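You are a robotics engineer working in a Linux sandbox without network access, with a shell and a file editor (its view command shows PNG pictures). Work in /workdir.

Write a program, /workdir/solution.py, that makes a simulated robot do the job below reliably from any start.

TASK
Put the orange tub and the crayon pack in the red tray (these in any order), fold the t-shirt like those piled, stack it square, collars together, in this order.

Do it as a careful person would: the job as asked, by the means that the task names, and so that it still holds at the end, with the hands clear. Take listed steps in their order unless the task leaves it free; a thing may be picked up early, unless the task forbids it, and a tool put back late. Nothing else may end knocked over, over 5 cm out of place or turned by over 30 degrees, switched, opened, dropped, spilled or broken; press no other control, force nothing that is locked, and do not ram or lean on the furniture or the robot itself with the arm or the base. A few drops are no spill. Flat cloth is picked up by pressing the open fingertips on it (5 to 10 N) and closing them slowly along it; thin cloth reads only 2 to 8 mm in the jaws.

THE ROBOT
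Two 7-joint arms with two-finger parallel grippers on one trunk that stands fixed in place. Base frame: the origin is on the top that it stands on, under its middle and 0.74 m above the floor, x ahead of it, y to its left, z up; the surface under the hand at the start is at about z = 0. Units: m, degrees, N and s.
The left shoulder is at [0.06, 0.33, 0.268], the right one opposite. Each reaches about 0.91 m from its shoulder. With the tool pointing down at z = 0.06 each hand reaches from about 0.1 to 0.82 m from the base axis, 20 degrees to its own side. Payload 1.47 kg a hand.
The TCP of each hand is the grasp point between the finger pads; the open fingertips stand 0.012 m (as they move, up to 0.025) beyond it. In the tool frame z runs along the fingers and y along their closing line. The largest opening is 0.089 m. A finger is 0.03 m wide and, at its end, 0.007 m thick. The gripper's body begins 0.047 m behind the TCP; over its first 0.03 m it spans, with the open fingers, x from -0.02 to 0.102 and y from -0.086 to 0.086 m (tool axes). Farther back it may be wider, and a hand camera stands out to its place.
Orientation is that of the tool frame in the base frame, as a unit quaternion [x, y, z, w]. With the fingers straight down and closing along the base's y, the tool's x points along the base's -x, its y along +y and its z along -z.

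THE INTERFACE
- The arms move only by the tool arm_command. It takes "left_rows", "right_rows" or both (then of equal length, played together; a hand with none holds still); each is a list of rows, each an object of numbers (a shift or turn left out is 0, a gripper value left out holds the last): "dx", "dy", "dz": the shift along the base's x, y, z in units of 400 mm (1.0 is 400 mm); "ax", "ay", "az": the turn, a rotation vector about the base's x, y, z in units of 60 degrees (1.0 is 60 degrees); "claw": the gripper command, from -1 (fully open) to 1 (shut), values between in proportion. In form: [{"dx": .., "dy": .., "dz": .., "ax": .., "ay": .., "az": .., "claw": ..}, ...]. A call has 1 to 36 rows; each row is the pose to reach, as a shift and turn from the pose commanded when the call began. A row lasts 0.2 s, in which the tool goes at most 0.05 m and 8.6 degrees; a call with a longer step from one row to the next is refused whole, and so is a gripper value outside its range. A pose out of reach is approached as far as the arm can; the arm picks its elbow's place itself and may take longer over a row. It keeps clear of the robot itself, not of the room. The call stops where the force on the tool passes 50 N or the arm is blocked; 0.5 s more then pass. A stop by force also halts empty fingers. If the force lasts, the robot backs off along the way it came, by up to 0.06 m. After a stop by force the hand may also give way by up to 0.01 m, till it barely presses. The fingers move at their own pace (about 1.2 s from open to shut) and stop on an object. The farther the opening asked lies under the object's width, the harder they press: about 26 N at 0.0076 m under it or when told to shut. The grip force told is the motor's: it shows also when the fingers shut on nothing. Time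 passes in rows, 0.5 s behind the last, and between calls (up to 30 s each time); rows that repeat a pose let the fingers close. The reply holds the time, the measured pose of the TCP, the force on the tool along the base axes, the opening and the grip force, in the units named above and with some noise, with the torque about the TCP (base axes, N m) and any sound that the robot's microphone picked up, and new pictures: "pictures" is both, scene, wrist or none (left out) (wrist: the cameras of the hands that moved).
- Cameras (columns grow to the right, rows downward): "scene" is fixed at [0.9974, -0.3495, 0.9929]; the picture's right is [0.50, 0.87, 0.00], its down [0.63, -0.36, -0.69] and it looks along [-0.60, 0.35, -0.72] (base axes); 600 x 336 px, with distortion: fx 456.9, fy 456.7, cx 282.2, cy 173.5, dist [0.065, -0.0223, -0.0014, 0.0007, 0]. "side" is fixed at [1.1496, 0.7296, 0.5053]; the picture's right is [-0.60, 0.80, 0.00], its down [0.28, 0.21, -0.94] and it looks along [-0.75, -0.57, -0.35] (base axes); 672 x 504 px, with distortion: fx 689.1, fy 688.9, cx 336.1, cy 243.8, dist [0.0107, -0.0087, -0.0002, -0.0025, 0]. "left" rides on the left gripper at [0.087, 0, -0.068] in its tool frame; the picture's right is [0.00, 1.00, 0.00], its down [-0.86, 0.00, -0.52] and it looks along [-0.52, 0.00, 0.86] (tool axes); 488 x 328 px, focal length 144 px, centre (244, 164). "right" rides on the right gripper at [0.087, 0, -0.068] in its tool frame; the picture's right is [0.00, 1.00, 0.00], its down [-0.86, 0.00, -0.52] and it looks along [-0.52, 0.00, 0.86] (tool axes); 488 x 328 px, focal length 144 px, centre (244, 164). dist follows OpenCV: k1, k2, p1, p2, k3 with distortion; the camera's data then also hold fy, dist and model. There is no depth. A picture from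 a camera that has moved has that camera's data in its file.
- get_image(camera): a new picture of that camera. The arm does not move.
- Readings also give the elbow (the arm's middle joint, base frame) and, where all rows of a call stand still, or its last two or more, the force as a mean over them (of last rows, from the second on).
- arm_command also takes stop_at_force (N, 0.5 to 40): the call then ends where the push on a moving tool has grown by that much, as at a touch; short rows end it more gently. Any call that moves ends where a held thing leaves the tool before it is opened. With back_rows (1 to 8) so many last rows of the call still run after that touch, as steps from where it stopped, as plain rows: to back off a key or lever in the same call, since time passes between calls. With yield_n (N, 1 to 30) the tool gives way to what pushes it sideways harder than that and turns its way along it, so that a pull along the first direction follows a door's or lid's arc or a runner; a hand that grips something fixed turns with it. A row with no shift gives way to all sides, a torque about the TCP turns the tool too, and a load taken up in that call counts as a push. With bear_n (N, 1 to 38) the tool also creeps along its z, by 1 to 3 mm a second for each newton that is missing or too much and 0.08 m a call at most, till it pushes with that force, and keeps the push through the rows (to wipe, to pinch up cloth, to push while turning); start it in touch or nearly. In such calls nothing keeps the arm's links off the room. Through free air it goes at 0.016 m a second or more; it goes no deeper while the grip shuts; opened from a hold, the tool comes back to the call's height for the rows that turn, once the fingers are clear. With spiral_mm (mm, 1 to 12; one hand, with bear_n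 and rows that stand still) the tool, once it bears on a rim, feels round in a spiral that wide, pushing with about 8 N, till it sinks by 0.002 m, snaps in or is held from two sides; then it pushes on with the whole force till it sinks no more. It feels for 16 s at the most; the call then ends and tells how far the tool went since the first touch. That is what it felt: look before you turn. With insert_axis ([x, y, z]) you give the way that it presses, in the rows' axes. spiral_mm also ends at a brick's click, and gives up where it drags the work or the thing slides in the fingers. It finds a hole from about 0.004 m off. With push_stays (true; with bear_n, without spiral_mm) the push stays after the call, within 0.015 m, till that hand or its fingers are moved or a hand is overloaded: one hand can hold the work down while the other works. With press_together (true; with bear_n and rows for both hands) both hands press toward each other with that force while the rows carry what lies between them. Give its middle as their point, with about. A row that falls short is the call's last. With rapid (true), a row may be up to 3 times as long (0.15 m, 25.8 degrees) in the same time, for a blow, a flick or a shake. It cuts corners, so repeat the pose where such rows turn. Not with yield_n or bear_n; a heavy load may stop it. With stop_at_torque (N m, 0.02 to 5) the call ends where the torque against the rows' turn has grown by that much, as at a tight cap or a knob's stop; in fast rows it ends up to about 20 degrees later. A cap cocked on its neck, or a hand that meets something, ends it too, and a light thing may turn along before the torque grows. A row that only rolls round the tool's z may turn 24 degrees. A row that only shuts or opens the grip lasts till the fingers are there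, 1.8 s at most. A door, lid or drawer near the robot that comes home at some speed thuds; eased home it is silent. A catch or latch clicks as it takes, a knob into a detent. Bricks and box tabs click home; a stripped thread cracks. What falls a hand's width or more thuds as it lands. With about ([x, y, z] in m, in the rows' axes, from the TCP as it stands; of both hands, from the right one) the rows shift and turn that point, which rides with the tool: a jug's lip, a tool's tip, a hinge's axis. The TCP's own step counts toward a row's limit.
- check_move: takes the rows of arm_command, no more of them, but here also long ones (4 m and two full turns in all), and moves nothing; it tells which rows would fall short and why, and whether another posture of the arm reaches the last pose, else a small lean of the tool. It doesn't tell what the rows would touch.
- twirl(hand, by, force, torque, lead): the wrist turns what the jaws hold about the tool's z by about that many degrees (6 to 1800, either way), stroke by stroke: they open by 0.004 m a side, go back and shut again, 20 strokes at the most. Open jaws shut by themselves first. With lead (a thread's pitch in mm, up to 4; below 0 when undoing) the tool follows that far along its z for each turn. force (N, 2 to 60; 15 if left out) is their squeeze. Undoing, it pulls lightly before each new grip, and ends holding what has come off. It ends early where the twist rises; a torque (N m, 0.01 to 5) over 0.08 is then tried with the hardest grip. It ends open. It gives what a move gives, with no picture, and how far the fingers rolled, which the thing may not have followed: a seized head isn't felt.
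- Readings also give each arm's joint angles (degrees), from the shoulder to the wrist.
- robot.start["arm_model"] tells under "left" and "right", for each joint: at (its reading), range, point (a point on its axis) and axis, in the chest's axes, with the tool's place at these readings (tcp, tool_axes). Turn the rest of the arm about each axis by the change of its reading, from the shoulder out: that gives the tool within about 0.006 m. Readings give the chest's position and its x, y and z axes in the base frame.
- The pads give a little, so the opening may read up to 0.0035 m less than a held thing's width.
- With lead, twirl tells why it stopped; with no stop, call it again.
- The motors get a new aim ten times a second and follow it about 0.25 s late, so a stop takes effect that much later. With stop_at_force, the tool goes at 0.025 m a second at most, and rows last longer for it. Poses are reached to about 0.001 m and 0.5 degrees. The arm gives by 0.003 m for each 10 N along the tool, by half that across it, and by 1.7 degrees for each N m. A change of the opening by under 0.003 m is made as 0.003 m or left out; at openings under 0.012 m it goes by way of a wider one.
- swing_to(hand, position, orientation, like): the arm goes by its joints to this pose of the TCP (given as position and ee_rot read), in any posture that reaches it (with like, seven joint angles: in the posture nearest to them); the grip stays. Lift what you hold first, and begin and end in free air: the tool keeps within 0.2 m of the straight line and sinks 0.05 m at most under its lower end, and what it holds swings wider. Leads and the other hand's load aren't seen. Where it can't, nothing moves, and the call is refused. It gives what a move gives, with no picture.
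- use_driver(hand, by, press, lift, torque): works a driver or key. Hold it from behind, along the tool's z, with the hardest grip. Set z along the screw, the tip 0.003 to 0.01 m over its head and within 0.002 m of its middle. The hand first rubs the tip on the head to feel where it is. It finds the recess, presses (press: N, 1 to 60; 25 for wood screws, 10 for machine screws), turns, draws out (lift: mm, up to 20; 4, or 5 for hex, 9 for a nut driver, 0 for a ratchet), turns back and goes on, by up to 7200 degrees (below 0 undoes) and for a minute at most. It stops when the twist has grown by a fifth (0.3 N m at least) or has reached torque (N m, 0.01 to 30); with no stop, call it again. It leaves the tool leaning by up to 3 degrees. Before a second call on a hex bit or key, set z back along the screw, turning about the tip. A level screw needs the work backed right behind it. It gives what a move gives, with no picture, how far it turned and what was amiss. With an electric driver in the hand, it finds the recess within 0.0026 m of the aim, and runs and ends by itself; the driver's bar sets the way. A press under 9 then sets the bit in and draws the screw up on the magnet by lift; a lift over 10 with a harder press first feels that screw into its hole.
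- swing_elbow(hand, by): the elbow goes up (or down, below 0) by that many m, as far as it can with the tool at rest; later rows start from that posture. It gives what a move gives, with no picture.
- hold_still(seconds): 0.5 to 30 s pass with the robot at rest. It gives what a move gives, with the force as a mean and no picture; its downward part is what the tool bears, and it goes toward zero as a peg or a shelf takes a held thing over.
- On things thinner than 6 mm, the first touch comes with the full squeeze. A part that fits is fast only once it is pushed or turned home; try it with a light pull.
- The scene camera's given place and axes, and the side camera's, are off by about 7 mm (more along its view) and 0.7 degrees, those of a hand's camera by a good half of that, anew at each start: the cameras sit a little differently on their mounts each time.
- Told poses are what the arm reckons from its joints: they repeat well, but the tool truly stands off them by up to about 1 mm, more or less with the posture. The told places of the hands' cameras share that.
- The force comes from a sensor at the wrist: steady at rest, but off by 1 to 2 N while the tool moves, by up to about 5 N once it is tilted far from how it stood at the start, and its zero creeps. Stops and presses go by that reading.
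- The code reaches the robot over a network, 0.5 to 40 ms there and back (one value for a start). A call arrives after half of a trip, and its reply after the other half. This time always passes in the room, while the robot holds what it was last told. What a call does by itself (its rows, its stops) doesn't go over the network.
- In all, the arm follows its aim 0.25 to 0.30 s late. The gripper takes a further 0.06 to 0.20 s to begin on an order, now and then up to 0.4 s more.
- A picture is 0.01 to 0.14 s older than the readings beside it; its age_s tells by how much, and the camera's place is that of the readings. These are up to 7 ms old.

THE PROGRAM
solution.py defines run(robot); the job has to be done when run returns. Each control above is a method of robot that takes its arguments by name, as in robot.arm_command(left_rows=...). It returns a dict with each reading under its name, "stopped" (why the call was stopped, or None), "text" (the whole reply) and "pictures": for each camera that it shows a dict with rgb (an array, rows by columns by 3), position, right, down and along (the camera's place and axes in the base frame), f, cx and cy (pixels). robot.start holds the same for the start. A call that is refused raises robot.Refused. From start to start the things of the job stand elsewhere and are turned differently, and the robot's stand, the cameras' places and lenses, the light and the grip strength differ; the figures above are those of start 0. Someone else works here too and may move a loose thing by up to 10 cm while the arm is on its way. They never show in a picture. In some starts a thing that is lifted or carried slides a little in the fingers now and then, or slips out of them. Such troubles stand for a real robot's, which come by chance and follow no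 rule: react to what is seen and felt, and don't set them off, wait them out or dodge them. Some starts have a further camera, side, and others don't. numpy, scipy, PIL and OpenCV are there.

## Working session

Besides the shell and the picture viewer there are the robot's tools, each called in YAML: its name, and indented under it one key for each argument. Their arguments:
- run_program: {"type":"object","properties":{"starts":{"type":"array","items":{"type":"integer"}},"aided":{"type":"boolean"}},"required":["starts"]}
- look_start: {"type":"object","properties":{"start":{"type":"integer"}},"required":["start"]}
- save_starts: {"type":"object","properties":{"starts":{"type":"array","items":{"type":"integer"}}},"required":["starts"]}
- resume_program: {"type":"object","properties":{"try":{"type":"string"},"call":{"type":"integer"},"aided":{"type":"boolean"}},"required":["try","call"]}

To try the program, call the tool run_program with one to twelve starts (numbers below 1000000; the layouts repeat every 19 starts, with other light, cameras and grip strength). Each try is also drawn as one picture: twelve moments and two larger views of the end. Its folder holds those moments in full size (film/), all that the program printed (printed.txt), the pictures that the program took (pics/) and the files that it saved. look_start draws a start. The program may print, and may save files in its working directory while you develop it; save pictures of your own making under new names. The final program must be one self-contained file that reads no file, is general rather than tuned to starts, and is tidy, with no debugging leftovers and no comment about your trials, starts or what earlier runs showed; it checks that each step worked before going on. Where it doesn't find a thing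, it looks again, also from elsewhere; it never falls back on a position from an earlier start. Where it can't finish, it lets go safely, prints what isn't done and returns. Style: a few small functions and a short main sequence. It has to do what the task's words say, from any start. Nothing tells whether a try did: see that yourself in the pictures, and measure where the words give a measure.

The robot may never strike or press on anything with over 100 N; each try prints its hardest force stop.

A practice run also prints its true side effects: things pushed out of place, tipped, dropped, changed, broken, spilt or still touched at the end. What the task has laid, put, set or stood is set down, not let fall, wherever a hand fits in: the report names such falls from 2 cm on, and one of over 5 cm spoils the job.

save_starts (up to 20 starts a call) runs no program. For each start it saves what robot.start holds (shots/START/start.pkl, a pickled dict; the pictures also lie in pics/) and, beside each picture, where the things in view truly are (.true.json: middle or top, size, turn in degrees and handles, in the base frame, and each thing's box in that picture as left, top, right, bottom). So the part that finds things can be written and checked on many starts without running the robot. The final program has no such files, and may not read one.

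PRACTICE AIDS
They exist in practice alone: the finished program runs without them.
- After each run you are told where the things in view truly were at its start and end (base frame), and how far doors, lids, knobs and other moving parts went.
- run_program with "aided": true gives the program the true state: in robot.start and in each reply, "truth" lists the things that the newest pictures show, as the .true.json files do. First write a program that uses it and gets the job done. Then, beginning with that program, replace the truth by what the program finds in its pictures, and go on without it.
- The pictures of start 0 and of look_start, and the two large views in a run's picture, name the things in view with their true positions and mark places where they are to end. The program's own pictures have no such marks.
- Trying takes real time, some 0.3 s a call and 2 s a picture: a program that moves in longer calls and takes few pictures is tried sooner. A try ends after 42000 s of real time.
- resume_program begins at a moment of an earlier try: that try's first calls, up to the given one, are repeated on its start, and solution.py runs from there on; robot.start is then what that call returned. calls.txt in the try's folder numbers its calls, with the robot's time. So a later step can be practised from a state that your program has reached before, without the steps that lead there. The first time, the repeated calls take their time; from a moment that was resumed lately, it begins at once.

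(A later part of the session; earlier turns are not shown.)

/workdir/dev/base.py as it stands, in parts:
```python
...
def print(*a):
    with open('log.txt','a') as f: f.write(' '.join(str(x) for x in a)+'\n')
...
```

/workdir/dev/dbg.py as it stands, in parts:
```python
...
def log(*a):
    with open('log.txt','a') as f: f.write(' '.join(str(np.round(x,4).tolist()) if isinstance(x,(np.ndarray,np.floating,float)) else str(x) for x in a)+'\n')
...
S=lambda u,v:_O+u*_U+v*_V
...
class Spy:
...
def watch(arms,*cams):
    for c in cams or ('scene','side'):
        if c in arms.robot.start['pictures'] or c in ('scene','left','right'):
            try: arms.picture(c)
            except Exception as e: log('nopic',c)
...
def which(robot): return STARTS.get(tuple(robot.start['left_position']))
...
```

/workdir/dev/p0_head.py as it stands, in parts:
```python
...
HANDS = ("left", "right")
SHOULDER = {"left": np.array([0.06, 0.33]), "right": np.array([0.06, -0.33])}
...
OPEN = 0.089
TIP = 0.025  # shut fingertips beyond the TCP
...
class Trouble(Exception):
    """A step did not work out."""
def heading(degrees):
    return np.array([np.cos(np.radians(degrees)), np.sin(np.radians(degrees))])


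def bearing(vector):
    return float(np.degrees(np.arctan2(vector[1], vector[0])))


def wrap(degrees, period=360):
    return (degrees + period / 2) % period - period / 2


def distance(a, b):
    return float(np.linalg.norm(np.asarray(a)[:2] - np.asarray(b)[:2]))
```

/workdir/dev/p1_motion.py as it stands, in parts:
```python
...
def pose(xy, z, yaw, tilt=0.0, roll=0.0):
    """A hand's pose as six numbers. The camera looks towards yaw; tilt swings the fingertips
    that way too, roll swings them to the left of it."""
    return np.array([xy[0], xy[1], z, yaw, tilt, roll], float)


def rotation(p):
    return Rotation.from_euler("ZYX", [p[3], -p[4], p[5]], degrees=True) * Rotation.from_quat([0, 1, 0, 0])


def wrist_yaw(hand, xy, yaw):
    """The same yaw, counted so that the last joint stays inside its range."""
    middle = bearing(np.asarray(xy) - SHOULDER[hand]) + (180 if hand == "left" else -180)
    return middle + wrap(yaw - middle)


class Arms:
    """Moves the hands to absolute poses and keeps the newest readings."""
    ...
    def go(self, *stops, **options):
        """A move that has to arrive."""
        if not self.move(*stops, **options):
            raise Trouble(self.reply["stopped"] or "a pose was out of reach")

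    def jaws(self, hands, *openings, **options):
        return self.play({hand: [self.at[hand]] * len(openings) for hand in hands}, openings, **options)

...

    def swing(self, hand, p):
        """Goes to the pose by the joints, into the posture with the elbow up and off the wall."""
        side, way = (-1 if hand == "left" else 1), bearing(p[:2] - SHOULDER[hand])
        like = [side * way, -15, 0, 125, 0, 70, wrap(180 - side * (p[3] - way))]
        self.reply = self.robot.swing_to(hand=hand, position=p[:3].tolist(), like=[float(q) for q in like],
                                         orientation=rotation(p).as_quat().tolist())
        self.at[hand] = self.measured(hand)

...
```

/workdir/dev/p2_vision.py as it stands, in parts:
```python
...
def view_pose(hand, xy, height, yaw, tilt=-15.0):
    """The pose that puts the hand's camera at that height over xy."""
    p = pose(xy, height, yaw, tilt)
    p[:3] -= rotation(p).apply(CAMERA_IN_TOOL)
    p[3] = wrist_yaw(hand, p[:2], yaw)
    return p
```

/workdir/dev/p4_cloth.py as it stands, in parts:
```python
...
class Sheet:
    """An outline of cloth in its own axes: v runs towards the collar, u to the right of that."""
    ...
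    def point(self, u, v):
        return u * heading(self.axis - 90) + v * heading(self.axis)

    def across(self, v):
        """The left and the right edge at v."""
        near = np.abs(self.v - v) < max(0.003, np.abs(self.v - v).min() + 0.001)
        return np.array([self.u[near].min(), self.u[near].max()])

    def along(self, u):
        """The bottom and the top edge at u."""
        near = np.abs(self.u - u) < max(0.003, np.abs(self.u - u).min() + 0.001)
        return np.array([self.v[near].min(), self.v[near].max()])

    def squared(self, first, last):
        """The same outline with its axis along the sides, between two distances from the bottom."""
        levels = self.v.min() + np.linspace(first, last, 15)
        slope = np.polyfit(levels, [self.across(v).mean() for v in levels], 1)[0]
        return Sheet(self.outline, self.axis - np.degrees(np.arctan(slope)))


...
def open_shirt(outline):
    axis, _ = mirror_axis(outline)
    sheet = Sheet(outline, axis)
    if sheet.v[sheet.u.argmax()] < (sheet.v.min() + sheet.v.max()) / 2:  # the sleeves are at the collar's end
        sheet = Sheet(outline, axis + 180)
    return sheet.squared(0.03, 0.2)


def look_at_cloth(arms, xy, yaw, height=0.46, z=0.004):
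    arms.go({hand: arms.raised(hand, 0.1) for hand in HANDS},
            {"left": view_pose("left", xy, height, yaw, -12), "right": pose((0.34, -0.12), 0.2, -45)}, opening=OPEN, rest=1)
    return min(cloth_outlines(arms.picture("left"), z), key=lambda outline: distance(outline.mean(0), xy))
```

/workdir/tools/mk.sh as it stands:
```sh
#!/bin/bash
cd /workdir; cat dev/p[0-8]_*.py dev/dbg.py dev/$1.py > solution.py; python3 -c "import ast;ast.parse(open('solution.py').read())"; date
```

View /workdir/runs/007_start3/film.png

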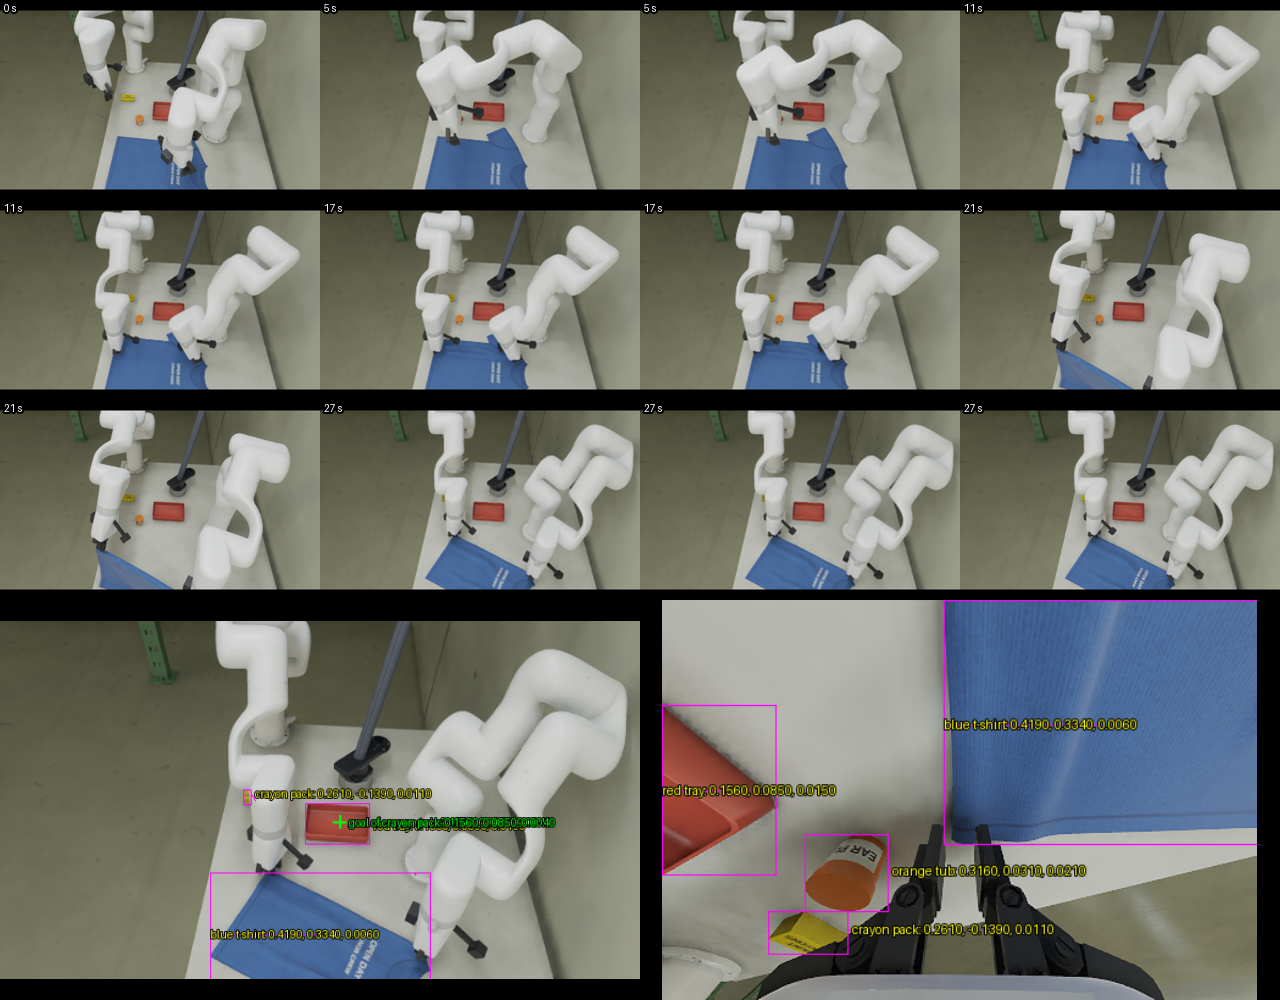

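```bash
cd /workdir; python3 - <<'E'
import json,glob,numpy as np
U=np.array([.7071,.7071]);V=np.array([-.7071,.7071]);O=np.array([0.6155,0.1625])
UV=lambda p:np.array([(np.array(p[:2])-O)@U,(np.array(p[:2])-O)@V])
for n in range(19):
    T={}
    for f in glob.glob(f'shots/{n}/**/*.true.json',recursive=True):
        d=json.load(open(f)); d=d if isinstance(d,list) else d.get('things',d)
        for t in d:
            k=t['name']
            if k.startswith('folded') and t['centre'][2]<0.02: k+='_low'
            T[k]=t
    if n==0: print(T['blue t-shirt'])
    s=T['blue t-shirt']; p=T.get('folded blue t-shirt')
    print(n,UV(s['centre']).round(3),s.get('yaw'),p and (UV(p['centre']).round(3),p['yaw']))
E
```

```text
{'name': 'blue t-shirt', 'centre': [0.452, 0.326, 0.002], 'corners': [[0.192, 0.229, 0.003], [0.498, 0.045, 0.002], [0.733, 0.28, 0.002], [0.549, 0.586, 0.003]], 'top_z': 0.008, 'own_corners': [[0.498, 0.045, 0.002], [0.733, 0.28, 0.002], [0.549, 0.586, 0.003], [0.192, 0.229, 0.003]], 'lies_open': 1.0, 'neck': [0.308, 0.47, 0.002], 'box': [141, 0, 340, 213]}
0 [-0.     0.231] None None
1 [-0.     0.231] None (array([0.378, 0.136]), 15.0)
2 [-0.033  0.216] None None
3 [-0.037  0.241] None (array([0.383, 0.16 ]), 24.0)
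4 [-0.026  0.25 ] None None
5 [-0.     0.231] None (array([0.378, 0.187]), 54.0)
6 [-0.     0.231] None (array([0.409, 0.26 ]), 46.0)
7 [-0.019  0.246] None (array([0.362, 0.119]), 45.0)
8 [-0.     0.231] None None
9 [-0.028  0.199] None (array([0.383, 0.249]), 25.0)
10 [-0.033  0.193] None None
11 [-0.     0.231] None None
12 [-0.013  0.218] None None
13 [-0.016  0.223] None (array([0.359, 0.115]), 50.0)
14 [-0.     0.231] None None
15 [-0.     0.231] None None
16 [-0.     0.231] None None
17 [-0.     0.231] None None
18 [-0.     0.231] None (array([0.374, 0.208]), 42.0)
```

```bash
cd /workdir; cat > dev/e6.py <<'E'

DRY=True
def tipped(xy,z,yaw,tilt=0,roll=0):
    """pose whose lowest fingertip corner is at height z, and whose fingertip middle is over xy"""
    p=pose(xy,0,yaw,tilt,roll); r=rotation(p)
    p[:3]-=r.apply([0,0,TIP]); p[2]+=z+0.014*abs(np.sin(np.radians(tilt)))+(0.02 if DRY else 0)
    return p
WR={'left':(0.32,0.70),'right':(0.3,0.68)}
def leaning(hand,xy,z,yaw,level=False,tilt=0):
    yaw=wrist_yaw(hand,xy,yaw); lo,hi=WR[hand]
    if level:
        def off(t):
            r=distance(xy-0.27*np.sin(np.radians(t))*heading(yaw),SHOULDER[hand]); return max(0,lo-0.02-r,r-hi-0.02)+1e-4*abs(t-tilt)
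        return tipped(xy,z,yaw,min(range(-35,36,1),key=off))
    r=distance(xy,SHOULDER[hand]); lean=np.degrees(np.arcsin(np.clip((r-np.clip(r,lo,hi))/0.27,-.6,.6)))
    t,ro=lean*heading(bearing(xy-SHOULDER[hand])-yaw)
    return tipped(xy,z,yaw,t+tilt,ro)
def up(p,d): return p+[0,0,d,0,0,0]
def pinch(arms,poses,op,N=7):
    arms.go({h:up(p,0.03) for h,p in poses.items()},opening=op)
    arms.go(poses,step=0.02)
    if DRY: arms.jaws(list(poses),0)
    else: arms.jaws(list(poses),op,0,bear_n=N)

def fold_under(arms,g0,a0,g1,a1,side,H,P):
    pinch(arms,{h:leaning(h,g0[h],0.004,a0+180,True) for h in HANDS},P['op'])
    out=side*heading(a1-90)
    g1={h:g1[h]+(1 if h=='left' else -1)*P['ten']/2*heading(a1) for h in HANDS}
    def at(back,z): return {h:leaning(h,g1[h]-out*back,z,a1+180) for h in HANDS}
    top=at(H,H)
    first={h:arms.at[h]+(top[h]-arms.at[h])*[.12,.12,.25,.12,.12,0] for h in HANDS}
    arms.go(first,top,step=P['step'],rest=1); watch(arms,'scene')
    arms.go(at(H/2,H/2),at(0.025,0.018),at(0.008,0.008),step=P['step'])
    arms.jaws(HANDS,0.02)
    if P.get('sweep'): arms.go(at(-0.012,0.012),at(-0.012,0.06),step=0.02)
    else: arms.go(at(0.008,0.06),step=0.03)

def rect(N,a,w,l):
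    c=np.array([N,N+w*heading(a-90),N+w*heading(a-90)+l*heading(a),N+l*heading(a),N])
    return np.vstack([np.linspace(c[i],c[i+1],200) for i in range(4)])
def sides(arms,P):
    sh=open_shirt(look_at_cloth(arms,(0.45,0.31),315))
    W=P['W']
    l,r=np.mean([sh.across(sh.v.min()+d) for d in (0.05,0.1,0.15,0.2)],0); mid=(l+r)/2
    u=mid-W/2; b,t=sh.along(u); hang=np.ptp(sh.u)/2-W/2
    neck=abs(sh.u[sh.v.argmax()]-mid); flap=(r-l-W)/2
    log('shirt',sh.axis,r-l,np.ptp(sh.u),np.ptp(sh.v),t-b,UV(sh.point(mid,b)),neck)
    g0={'right':sh.point(u,b+0.018),'left':sh.point(u,t-0.02)}
    L=distance(*g0.values())
    a1=108; N=S(-0.216,0.121)
    g1={'right':N,'left':N+heading(a1)*L}
    fold_under(arms,g0,sh.axis,g1,a1,-1,P['H'],P)
    c=N+0.21*heading(a1)+0.12*heading(a1-90)
    sh=Sheet(look_at_cloth(arms,c,a1+180),a1)
    if DRY:
        g0={h:g1[h]+W*heading(a1-90) for h in HANDS}
        fold_under(arms,g0,a1,g0,a1,1,hang+0.005,P)
        look_at_cloth(arms,c,a1+180)
        return Sheet(rect(N-0.018*heading(a1),a1,W,0.447),a1)
    vs=N@heading(a1)+np.linspace(0.02,L-0.02,15); k=np.polyfit(vs,[sh.across(v)[0] for v in vs],1)
    sh=Sheet(sh.outline,a1-np.degrees(np.arctan(k[0]))); v0=N@heading(sh.axis)
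    near=np.mean([sh.across(v0+d)[0] for d in np.linspace(0.02,L-0.02,15)])
    log('after1',sh.axis,'near',near-N@heading(sh.axis-90),[np.round(sh.across(v0+d)-near,3).tolist() for d in (0.0,0.1,0.2,0.3,0.38)],np.ptp(sh.v))
    uh=near+W; b=sh.along(uh)[0]
    sel=sh.u>near+W/2; un=sh.u[sel][sh.v[sel].argmax()]; us=un+W/2-neck; t=sh.along(us)[1]
    log('op2 grips',uh-near,us-near,t-b-0.038,L)
    g0={'right':sh.point(uh,b+0.018),'left':sh.point(us,t-0.02)}
    vb=sh.along(near+0.02)[0]+0.018
    g1={'right':sh.point(near+W,vb),'left':sh.point(near+W,vb+L)}
    fold_under(arms,g0,sh.axis,g1,sh.axis,1,hang+0.005,P)
    sh=Sheet(look_at_cloth(arms,c,a1+180),a1).squared(0.03,0.38)
    log('after2',sh.axis,[float(np.round(np.ptp(sh.across(sh.v.min()+d)),3)) for d in (0.02,0.1,0.2,0.3,0.4)],np.ptp(sh.v))
    return sh

def halve(arms,sh,P):
    a=sh.axis; v=sh.v.max()-0.232; l,r=sh.across(v)
    g={'right':sh.point(l+0.018,v),'left':sh.point(r-0.018,v)}
    yaw={'right':wrist_yaw('right',g['right'],a-90),'left':wrist_yaw('left',g['left'],a+90)}
    tl=P.get('tl',{'left':15,'right':15})
    arms.go({'left':tipped(g['left'],0.1,yaw['left'],tl['left'])},opening=P['op3'])
    pinch(arms,{h:tipped(g[h],0.009,yaw[h],tl[h]) for h in HANDS},P['op3'])
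    if DRY: watch(arms)
    def at(d,z): return {h:tipped(g[h]+d*heading(a)+(0.003 if h=='left' else -0.003)*heading(a-90),z,yaw[h],tl[h]) for h in HANDS}
    arms.go(at(0.05,0.235),step=0.03,rest=1); watch(arms)
    arms.go(at(-0.17,0.025),at(-0.19,0.012),step=0.03)
    if DRY: watch(arms)
    arms.jaws(HANDS,0.03)
    arms.go(at(-0.205,0.025),at(-0.205,0.07),step=0.025)
    c=(g['left']+g['right'])/2-0.08*heading(a)
    arms.go({'right':pose((0.34,-0.12),0.2,-45)})
    o=look_at_cloth(arms,c,a+90,0.3,0.012)
    if DRY: return Sheet(rect(sh.point(l,v-0.19),a,r-l,0.23),a)
    sh=Sheet(o,a).squared(0.03,0.18); watch(arms)
    log('after3',sh.axis,[float(np.round(np.ptp(sh.across(sh.v.min()+d)),3)) for d in (0.02,0.07,0.12,0.17)],np.ptp(sh.v))
    return sh

def carry(arms,sh,P,whole=False):
    T=arms.robot.truth['folded blue t-shirt']; pc=np.array(T['centre'][:2]); pa=T['yaw']+90
    a=sh.axis
    v=sh.v.max()-0.232 if whole else sh.v.min()+P['in']; g=sh.point(sh.across(v+0.02).mean(),v)
    yaw=wrist_yaw('left',g,a+90)
    pinch(arms,{'left':tipped(g,0.012,yaw)},P['opT'])
    arms.go({'left':tipped(g+0.15*heading(a)*(not whole),0.25,yaw)},step=0.03,rest=1); watch(arms,'scene','side','right')
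    y1=wrist_yaw('left',pc,pa+90)
    at=lambda d,z,t=0,r=0:{'left':tipped(pc+d*heading(pa),z,y1,t,r)}
    arms.go({'left':up(arms.at['left'],0.04)},at(0.11,0.29,-35),step=0.03,rest=1); watch(arms)
    arms.go(at(-0.085,0.075,-30),at(-0.105,0.052,-30),step=0.025)
    arms.jaws(['left'],0.04)
    arms.go(at(-0.125,0.07,-30),at(-0.125,0.13,-35),step=0.025)
    arms.go({'left':view_pose('left',pc,0.3,y1,-28)},opening=OPEN,rest=1); watch(arms,'left','scene','side')

VAR={2:dict(W=0.189,op=0.025,ten=0.015,step=0.03,sweep=1,H=0.17,op3=0.04,opT=0.06,**{'in':0.012}),
     3:dict(W=0.189,op=0.025,ten=0.01,step=0.03,sweep=0,H=0.24,op3=0.04,opT=0.04,**{'in':0.028}),
     4:dict(W=0.178,op=0.03,ten=0.015,step=0.03,sweep=1,H=0.24,op3=0.03,opT=0.06,**{'in':0.012}),
     7:dict(W=0.178,op=0.03,ten=0.01,step=0.03,sweep=0,H=0.21,whole=1,opT=0.07),
     13:dict(W=0.183,op=0.025,ten=0.01,step=0.03,sweep=0,H=0.19,whole=1,opT=0.05),
     12:dict(W=0.183,op=0.02,ten=0.015,step=0.04,sweep=0,H=0.2,op3=0.05,opT=0.08,**{'in':0.025})}
if DRY:
    _play=Arms.play
    def _chunks(self,paths,openings,**o):
        for i in range(0,len(openings),4):
            if not _play(self,{h:p[i:i+4] for h,p in paths.items()},openings[i:i+4],**o): return False
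            if max(np.linalg.norm(self.reply[h+'_ft_force']) for h in HANDS)>8: raise Trouble('force')
        return True
    Arms.play=_chunks
def run(robot):
    P=VAR[which(robot)]; log(P)
    arms=Arms(Spy(robot))
    try:
        arms.swing('right',pose((0.34,-0.12),0.2,-45))
        arms.swing('left',view_pose('left',(0.45,0.31),0.46,315,-12))
        sh=sides(arms,P)
        if not P.get('whole'): sh=halve(arms,sh,P)
        carry(arms,sh,P,bool(P.get('whole')))
    except Trouble as e: log('TROUBLE',e)
E
tools/mk.sh e6
```

```text
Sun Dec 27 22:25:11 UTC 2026
```

run_program:
  starts: [3,4]
  aided: true

```text
start 3: the program ran to its end; ended at 25 s after 19 calls; force stops 0; side effects: none; picture: runs/008_start3/film.png
truly, at the start (base frame, m): orange tub middle [0.316, 0.031, 0.021], turned -147.0 degrees; odds tray top [0.156, 0.085, 0.004], turned 135.0 degrees; crayon pack middle [0.261, -0.139, 0.011], turned 136.0 degrees; blue t-shirt middle [0.419, 0.307, 0.002], its own corners (two of the hem, then the upper outer ends) [[0.454, 0.023, 0.002], [0.699, 0.249, 0.002], [0.527, 0.562, 0.002], [0.156, 0.22, 0.003]], the middle of its top edge [0.282, 0.456, 0.002], 100% lying open; folded blue t-shirt middle [0.773, 0.546, 0.031], turned 24.0 degrees; red tray middle [0.156, 0.085, 0.015], turned 135.0 degrees
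truly, at the end (base frame, m): orange tub middle [0.316, 0.031, 0.021], turned -147.0 degrees; odds tray top [0.156, 0.085, 0.004], turned 135.0 degrees; crayon pack middle [0.261, -0.139, 0.011], turned 136.0 degrees; blue t-shirt middle [0.419, 0.307, 0.002], its own corners (two of the hem, then the upper outer ends) [[0.454, 0.023, 0.002], [0.699, 0.249, 0.002], [0.527, 0.562, 0.002], [0.156, 0.22, 0.003]], the middle of its top edge [0.282, 0.456, 0.002], 100% lying open; red tray middle [0.156, 0.085, 0.015], turned 135.0 degrees

start 4: the program ran to its end; ended at 32 s after 19 calls; force stops 0; side effects: none; picture: runs/008_start4/film.png
truly, at the start (base frame, m): orange tub middle [0.258, -0.052, 0.021], turned 13.0 degrees; odds tray top [0.156, 0.085, 0.004], turned 135.0 degrees; crayon pack middle [0.137, -0.093, 0.011], turned 145.0 degrees; blue t-shirt middle [0.42, 0.321, 0.002], its own corners (two of the hem, then the upper outer ends) [[0.474, 0.041, 0.002], [0.702, 0.283, 0.002], [0.51, 0.583, 0.003], [0.163, 0.216, 0.003]], the middle of its top edge [0.272, 0.46, 0.002], 100% lying open; red tray middle [0.156, 0.085, 0.015], turned 135.0 degrees
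truly, at the end (base frame, m): orange tub middle [0.258, -0.052, 0.021], turned 13.0 degrees; odds tray top [0.156, 0.085, 0.004], turned 135.0 degrees; crayon pack middle [0.137, -0.093, 0.011], turned 145.0 degrees; blue t-shirt middle [0.42, 0.321, 0.002], its own corners (two of the hem, then the upper outer ends) [[0.474, 0.041, 0.002], [0.702, 0.283, 0.002], [0.51, 0.583, 0.003], [0.163, 0.216, 0.003]], the middle of its top edge [0.272, 0.46, 0.002], 100% lying open; red tray middle [0.156, 0.085, 0.015], turned 135.0 degrees
```

```bash
cd /workdir; for s in 3 4; do cat runs/008_start$s/log.txt | sed -E 's/ F\[[^]]*\]//g; s/ op[0-9.]+ g[0-9.]+//g' | cut -c1-260; done
```

```text
{'W': 0.189, 'op': 0.025, 'ten': 0.01, 'step': 0.03, 'sweep': 0, 'H': 0.24, 'op3': 0.04, 'opT': 0.04, 'in': 0.028}
[1] t=1.7 2s R uv[-0.395, -0.004] z0.2001  
[2] t=4.3 3s L uv[-0.013, 0.15] z0.3756 eL[-0.24, 0.45] q[39, 4, -28, 87, -4, 99, 145] 
[3] t=5.5 1s L uv[-0.013, 0.151] z0.375 R uv[-0.394, -0.006] z0.2001 eL[-0.24, 0.45] q[40, 3, -28, 88, -5, 98, 146] 
[4] get_image left
shirt 132.2345 0.3283 0.5123 0.4455 0.423 [-0.0419, 0.0114] 0.0565
[5] t=7.4 2s L uv[-0.06, 0.264] z0.2447 R uv[-0.279, 0.012] z0.1458 eL[-0.25, 0.54] q[43, -14, -27, 126, -17, 87, 155] 
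[6] t=8.9 2s L uv[-0.106, 0.377] z0.1149 R uv[-0.165, 0.029] z0.0917 eL[-0.26, 0.57] q[38, -19, -26, 155, -26, 73, 162] 
[7] t=9.6 1s L uv[-0.118, 0.405] z0.0823 R uv[-0.135, 0.033] z0.0791 eL[-0.25, 0.56] q[39, -17, -28, 161, -29, 69, 165] 
[8] t=10.6 1s L uv[-0.118, 0.404] z0.0524 R uv[-0.134, 0.034] z0.049 eL[-0.25, 0.52] q[39, -10, -29, 162, -29, 60, 166] 
[9] t=11.7 2s L uv[-0.118, 0.404] z0.0524 R uv[-0.135, 0.034] z0.0486 eL[-0.25, 0.52] q[39, -10, -29, 162, -29, 60, 166] 
[10] t=13.1 2s L uv[-0.059, 0.396] z0.1268 R uv[-0.11, 0.028] z0.1239 eL[-0.26, 0.6] q[34, -26, -32, 155, -35, 72, 153] 
[11] t=14.4 2s L uv[0.034, 0.382] z0.1901 R uv[-0.069, 0.02] z0.1881 eL[-0.26, 0.62] q[34, -27, -41, 142, -35, 71, 131] 
[12] t=15.7 2s L uv[0.128, 0.367] z0.2533 R uv[-0.03, 0.011] z0.2522 eL[-0.23, 0.58] q[42, -18, -58, 122, -22, 70, 105] 
[13] t=16.8 2s L uv[0.175, 0.36] z0.2853 R uv[-0.013, 0.008] z0.2799 eL[-0.22, 0.51] q[50, -4, -74, 108, -4, 72, 85] 
[14] get_image scene
[15] t=18.6 3s L uv[0.103, 0.396] z0.205 R uv[-0.081, 0.044] z0.1997 eL[-0.25, 0.62] q[36, -26, -58, 133, -25, 63, 100] 
[16] t=20.1 2s L uv[0.036, 0.431] z0.1241 R uv[-0.149, 0.079] z0.1183 eL[-0.27, 0.65] q[29, -30, -59, 149, -31, 56, 102] 
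[17] t=21.4 2s L uv[-0.025, 0.464] z0.0528 R uv[-0.215, 0.113] z0.0479 eL[-0.25, 0.63] q[33, -24, -71, 157, -30, 52, 97] 
[18] t=22.7 2s L uv[-0.025, 0.464] z0.0529 R uv[-0.215, 0.113] z0.0478 eL[-0.25, 0.63] q[33, -24, -71, 156, -30, 52, 97] 
[19] t=24.6 3s L uv[-0.025, 0.463] z0.0922 R uv[-0.215, 0.112] z0.0872 eL[-0.28, 0.64] q[23, -30, -59, 155, -28, 61, 97] stopped in row 2 (left hand): the arm was blocked (forearm on something outside); the commanded pose is now the measured one
TROUBLE stopped in row 2 (left hand): the arm was blocked (forearm on something outside); the commanded pose is now the measured one
{'W': 0.178, 'op': 0.03, 'ten': 0.015, 'step': 0.03, 'sweep': 1, 'H': 0.24, 'op3': 0.03, 'opT': 0.06, 'in': 0.012}
[1] t=1.6 2s R uv[-0.395, -0.005] z0.1994  
[2] t=7.9 7s L uv[-0.013, 0.151] z0.3752 eL[-0.24, 0.45] q[40, 3, -29, 87, -4, 99, 145] 
[3] t=9.1 2s L uv[-0.013, 0.151] z0.3752 R uv[-0.394, -0.005] z0.2003 eL[-0.24, 0.45] q[40, 3, -29, 87, -4, 99, 145] 
[4] get_image left
shirt 136.4192 0.3225 0.5068 0.4396 0.4198 [-0.0211, 0.025] 0.0497
[5] t=11.3 3s L uv[-0.061, 0.265] z0.2455 R uv[-0.269, 0.015] z0.1473 eL[-0.25, 0.54] q[40, -14, -25, 126, -16, 87, 156] 
[6] t=12.6 2s L uv[-0.108, 0.379] z0.1147 R uv[-0.142, 0.036] z0.0934 eL[-0.26, 0.57] q[37, -19, -26, 154, -24, 74, 164] 
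[7] t=14.2 2s L uv[-0.12, 0.408] z0.083 R uv[-0.11, 0.041] z0.08 eL[-0.25, 0.56] q[38, -18, -29, 160, -27, 69, 166] 
[8] t=15.2 2s L uv[-0.12, 0.408] z0.0526 R uv[-0.11, 0.041] z0.0503 eL[-0.25, 0.52] q[38, -10, -30, 161, -27, 61, 167] 
[9] t=16.5 2s L uv[-0.12, 0.408] z0.0526 R uv[-0.11, 0.041] z0.0504 eL[-0.25, 0.52] q[38, -10, -30, 161, -27, 61, 167] 
[10] t=18.8 3s L uv[-0.061, 0.398] z0.1269 R uv[-0.09, 0.034] z0.1244 eL[-0.26, 0.6] q[34, -25, -32, 155, -33, 72, 155] 
[11] t=20.2 2s L uv[0.033, 0.383] z0.1903 R uv[-0.059, 0.023] z0.1893 eL[-0.26, 0.61] q[33, -27, -41, 141, -34, 71, 132] 
[12] t=21.7 3s L uv[0.128, 0.366] z0.2536 R uv[-0.027, 0.011] z0.2531 eL[-0.23, 0.58] q[41, -18, -57, 121, -22, 70, 106] 
[13] t=22.7 2s L uv[0.175, 0.359] z0.2858 R uv[-0.014, 0.007] z0.2814 eL[-0.22, 0.51] q[49, -2, -74, 108, -2, 72, 84] 
[14] get_image scene
[15] t=25.1 4s L uv[0.103, 0.395] z0.205 R uv[-0.081, 0.043] z0.2014 eL[-0.25, 0.62] q[36, -25, -58, 133, -24, 63, 99] 
[16] t=26.4 2s L uv[0.035, 0.43] z0.1247 R uv[-0.149, 0.078] z0.1207 eL[-0.27, 0.65] q[29, -31, -59, 149, -31, 56, 102] 
[17] t=28.6 4s L uv[-0.026, 0.462] z0.0535 R uv[-0.215, 0.111] z0.0481 eL[-0.25, 0.62] q[33, -24, -71, 156, -29, 52, 96] 
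[18] t=29.8 2s L uv[-0.026, 0.462] z0.0534 R uv[-0.215, 0.111] z0.0481 eL[-0.25, 0.62] q[33, -24, -71, 156, -29, 52, 96] 
[19] t=32.1 3s L uv[-0.042, 0.472] z0.0869 R uv[-0.233, 0.121] z0.0816 eL[-0.27, 0.64] q[24, -29, -61, 155, -27, 64, 95] stopped in row 4 (left hand): the arm was blocked (forearm on something outside); the commanded pose is now the measured one
TROUBLE stopped in row 4 (left hand): the arm was blocked (forearm on something outside); the commanded pose is now the measured one
```

```bash
cd /workdir; python3 - <<'E'
import re
s=open('dev/p1_motion.py').read()
s=s.replace('''    def swing(self, hand, p):
        """Goes to the pose by the joints, into the posture with the elbow up and off the wall."""
        side, way = (-1 if hand == "left" else 1), bearing(p[:2] - SHOULDER[hand])
        like = [side * way, -15, 0, 125, 0, 70, wrap(180 - side * (p[3] - way))]''','''    def swing(self, hand, p, inward=0):
        """Goes to the pose by the joints, into the posture with the elbow up and off the wall."""
        side, way = (-1 if hand == "left" else 1), bearing(p[:2] - SHOULDER[hand])
        like = [side * way - inward, -15, inward, 125, 0, 70, wrap(180 - side * (p[3] - way))]''')
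open('dev/p1_motion.py','w').write(s)
s=open('dev/e6.py').read()
s=s.replace('''def pinch(arms,poses,op,N=7):
''','''def pinch(arms,poses,op,N=7):
    arms.go({h:up(p,0.1) for h,p in poses.items()},opening=op)
    if 'q3' in PP: arms.swing('left',up(poses['left'],0.1),PP['q3'])
''')
s=s.replace('''watch(arms,'scene')
    arms.go(at(H/2''','''watch(arms,'scene')
    if P.get('se'): log(arms.robot.swing_elbow(hand='left',by=P['se'])['left_joint angles'])
    arms.go(at(H/2''')
s=s.replace("    P=VAR[which(robot)]; log(P)","    global PP; PP=P=VAR[which(robot)]; log(P)")
s=s.replace("if DRY:\n    _play","VAR[2].update(H=0.24,q3=20); VAR[3].update(q3=45); VAR[4].update(se=0.05); VAR[7].update(q3=70); VAR[13].update(q3=0)\nif DRY:\n    _play")
open('dev/e6.py','w').write(s)
E
tools/mk.sh e6
cat > tools/lg.sh <<'E'
#!/bin/bash
# lg.sh run  -> compact log
for d in /workdir/runs/$1*; do echo "== $d"; sed -E 's/ F\[[^]]*\]//g; s/ op[0-9.]+ g[0-9.]+//g; s/, /,/g' $d/log.txt | cut -c1-${2:-200}; done
E
chmod +x tools/lg.sh
```

```text
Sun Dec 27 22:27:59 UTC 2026
```

run_program:
  starts: [2,3,4,7,13]
  aided: true

```text
start 2: the program ran to its end; ended at 129 s after 103 calls; force stops 0; side effects: none; picture: runs/009_start2/film.png
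truly, at the start (base frame, m): orange tub middle [0.344, -0.029, 0.021], turned 140.0 degrees; odds tray top [0.156, 0.085, 0.004], turned 135.0 degrees; crayon pack middle [0.134, -0.064, 0.011], turned -87.0 degrees; blue t-shirt middle [0.44, 0.292, 0.002], its own corners (two of the hem, then the upper outer ends) [[0.49, 0.011, 0.002], [0.722, 0.249, 0.002], [0.535, 0.553, 0.003], [0.182, 0.192, 0.003]], the middle of its top edge [0.295, 0.434, 0.002], 100% lying open; red tray middle [0.156, 0.085, 0.015], turned 135.0 degrees
truly, at the end (base frame, m): orange tub middle [0.344, -0.029, 0.021], turned 140.0 degrees; odds tray top [0.156, 0.085, 0.004], turned 135.0 degrees; crayon pack middle [0.134, -0.064, 0.011], turned -87.0 degrees; blue t-shirt middle [0.44, 0.292, 0.002], its own corners (two of the hem, then the upper outer ends) [[0.49, 0.011, 0.002], [0.722, 0.249, 0.002], [0.535, 0.553, 0.003], [0.182, 0.192, 0.003]], the middle of its top edge [0.295, 0.434, 0.002], 100% lying open; folded blue t-shirt middle [0.759, 0.508, 0.031], turned 38.0 degrees; folded blue t-shirt middle [0.763, 0.525, 0.01], turned 35.0 degrees; red tray middle [0.156, 0.085, 0.015], turned 135.0 degrees

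start 3: the program ran to its end; ended at 122 s after 101 calls; force stops 0; side effects: none; picture: runs/009_start3/film.png
truly, at the start (base frame, m): orange tub middle [0.316, 0.031, 0.021], turned -147.0 degrees; odds tray top [0.156, 0.085, 0.004], turned 135.0 degrees; crayon pack middle [0.261, -0.139, 0.011], turned 136.0 degrees; blue t-shirt middle [0.419, 0.307, 0.002], its own corners (two of the hem, then the upper outer ends) [[0.454, 0.023, 0.002], [0.699, 0.249, 0.002], [0.527, 0.562, 0.002], [0.156, 0.22, 0.003]], the middle of its top edge [0.282, 0.456, 0.002], 100% lying open; folded blue t-shirt middle [0.773, 0.546, 0.031], turned 24.0 degrees; red tray middle [0.156, 0.085, 0.015], turned 135.0 degrees
truly, at the end (base frame, m): orange tub middle [0.316, 0.031, 0.021], turned -147.0 degrees; odds tray top [0.156, 0.085, 0.004], turned 135.0 degrees; crayon pack middle [0.261, -0.139, 0.011], turned 136.0 degrees; blue t-shirt middle [0.419, 0.307, 0.002], its own corners (two of the hem, then the upper outer ends) [[0.454, 0.023, 0.002], [0.699, 0.249, 0.002], [0.527, 0.562, 0.002], [0.156, 0.22, 0.003]], the middle of its top edge [0.282, 0.456, 0.002], 100% lying open; folded blue t-shirt middle [0.773, 0.546, 0.031], turned 24.0 degrees; folded blue t-shirt middle [0.775, 0.556, 0.01], turned 22.0 degrees; red tray middle [0.156, 0.085, 0.015], turned 135.0 degrees

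start 4: the program ran to its end; ended at 32 s after 21 calls; force stops 0; side effects: none; picture: runs/009_start4/film.png
truly, at the start (base frame, m): orange tub middle [0.258, -0.052, 0.021], turned 13.0 degrees; odds tray top [0.156, 0.085, 0.004], turned 135.0 degrees; crayon pack middle [0.137, -0.093, 0.011], turned 145.0 degrees; blue t-shirt middle [0.42, 0.321, 0.002], its own corners (two of the hem, then the upper outer ends) [[0.474, 0.041, 0.002], [0.702, 0.283, 0.002], [0.51, 0.583, 0.003], [0.163, 0.216, 0.003]], the middle of its top edge [0.272, 0.46, 0.002], 100% lying open; red tray middle [0.156, 0.085, 0.015], turned 135.0 degrees
truly, at the end (base frame, m): orange tub middle [0.258, -0.052, 0.021], turned 13.0 degrees; odds tray top [0.156, 0.085, 0.004], turned 135.0 degrees; crayon pack middle [0.137, -0.093, 0.011], turned 145.0 degrees; blue t-shirt middle [0.42, 0.321, 0.002], its own corners (two of the hem, then the upper outer ends) [[0.474, 0.041, 0.002], [0.702, 0.283, 0.002], [0.51, 0.583, 0.003], [0.163, 0.216, 0.003]], the middle of its top edge [0.272, 0.46, 0.002], 100% lying open; red tray middle [0.156, 0.085, 0.015], turned 135.0 degrees

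start 7: the program ran to its end; ended at 90 s after 74 calls; force stops 0; side effects: none; picture: runs/009_start7/film.png
truly, at the start (base frame, m): orange tub middle [0.294, -0.102, 0.021], turned -87.0 degrees; odds tray top [0.156, 0.085, 0.004], turned 135.0 degrees; crayon pack middle [0.355, -0.007, 0.011], turned 173.0 degrees; blue t-shirt middle [0.428, 0.323, 0.002], its own corners (two of the hem, then the upper outer ends) [[0.471, 0.041, 0.002], [0.709, 0.274, 0.002], [0.528, 0.582, 0.003], [0.167, 0.229, 0.003]], the middle of its top edge [0.286, 0.468, 0.002], 100% lying open; folded blue t-shirt middle [0.787, 0.503, 0.031], turned 45.0 degrees; folded blue t-shirt middle [0.786, 0.517, 0.01], turned 42.0 degrees
truly, at the end (base frame, m): orange tub middle [0.294, -0.102, 0.021], turned -87.0 degrees; odds tray top [0.156, 0.085, 0.004], turned 135.0 degrees; crayon pack middle [0.355, -0.007, 0.011], turned 173.0 degrees; blue t-shirt middle [0.428, 0.323, 0.002], its own corners (two of the hem, then the upper outer ends) [[0.471, 0.041, 0.002], [0.709, 0.274, 0.002], [0.528, 0.582, 0.003], [0.167, 0.229, 0.003]], the middle of its top edge [0.286, 0.468, 0.002], 100% lying open; folded blue t-shirt middle [0.787, 0.503, 0.031], turned 45.0 degrees; folded blue t-shirt middle [0.786, 0.517, 0.01], turned 42.0 degrees; red tray middle [0.156, 0.085, 0.015], turned 135.0 degrees

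start 13: the program ran to its end; ended at 87 s after 66 calls; force stops 0; side effects: none; picture: runs/009_start13/film.png
truly, at the start (base frame, m): orange tub middle [0.197, -0.147, 0.021], turned 19.0 degrees; odds tray top [0.156, 0.085, 0.004], turned 135.0 degrees; crayon pack middle [0.304, -0.073, 0.011], turned -173.0 degrees; blue t-shirt middle [0.446, 0.309, 0.002], its own corners (two of the hem, then the upper outer ends) [[0.491, 0.028, 0.002], [0.727, 0.262, 0.002], [0.544, 0.568, 0.003], [0.186, 0.213, 0.003]], the middle of its top edge [0.303, 0.453, 0.002], 100% lying open; folded blue t-shirt middle [0.788, 0.498, 0.031], turned 50.0 degrees; folded blue t-shirt middle [0.781, 0.511, 0.01], turned 47.0 degrees
truly, at the end (base frame, m): orange tub middle [0.197, -0.147, 0.021], turned 19.0 degrees; odds tray top [0.156, 0.085, 0.004], turned 135.0 degrees; crayon pack middle [0.304, -0.073, 0.011], turned -173.0 degrees; blue t-shirt middle [0.446, 0.309, 0.002], its own corners (two of the hem, then the upper outer ends) [[0.491, 0.028, 0.002], [0.727, 0.262, 0.002], [0.544, 0.568, 0.003], [0.186, 0.213, 0.003]], the middle of its top edge [0.303, 0.453, 0.002], 100% lying open; folded blue t-shirt middle [0.788, 0.498, 0.031], turned 50.0 degrees; folded blue t-shirt middle [0.781, 0.511, 0.01], turned 47.0 degrees; red tray middle [0.156, 0.085, 0.015], turned 135.0 degrees
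```

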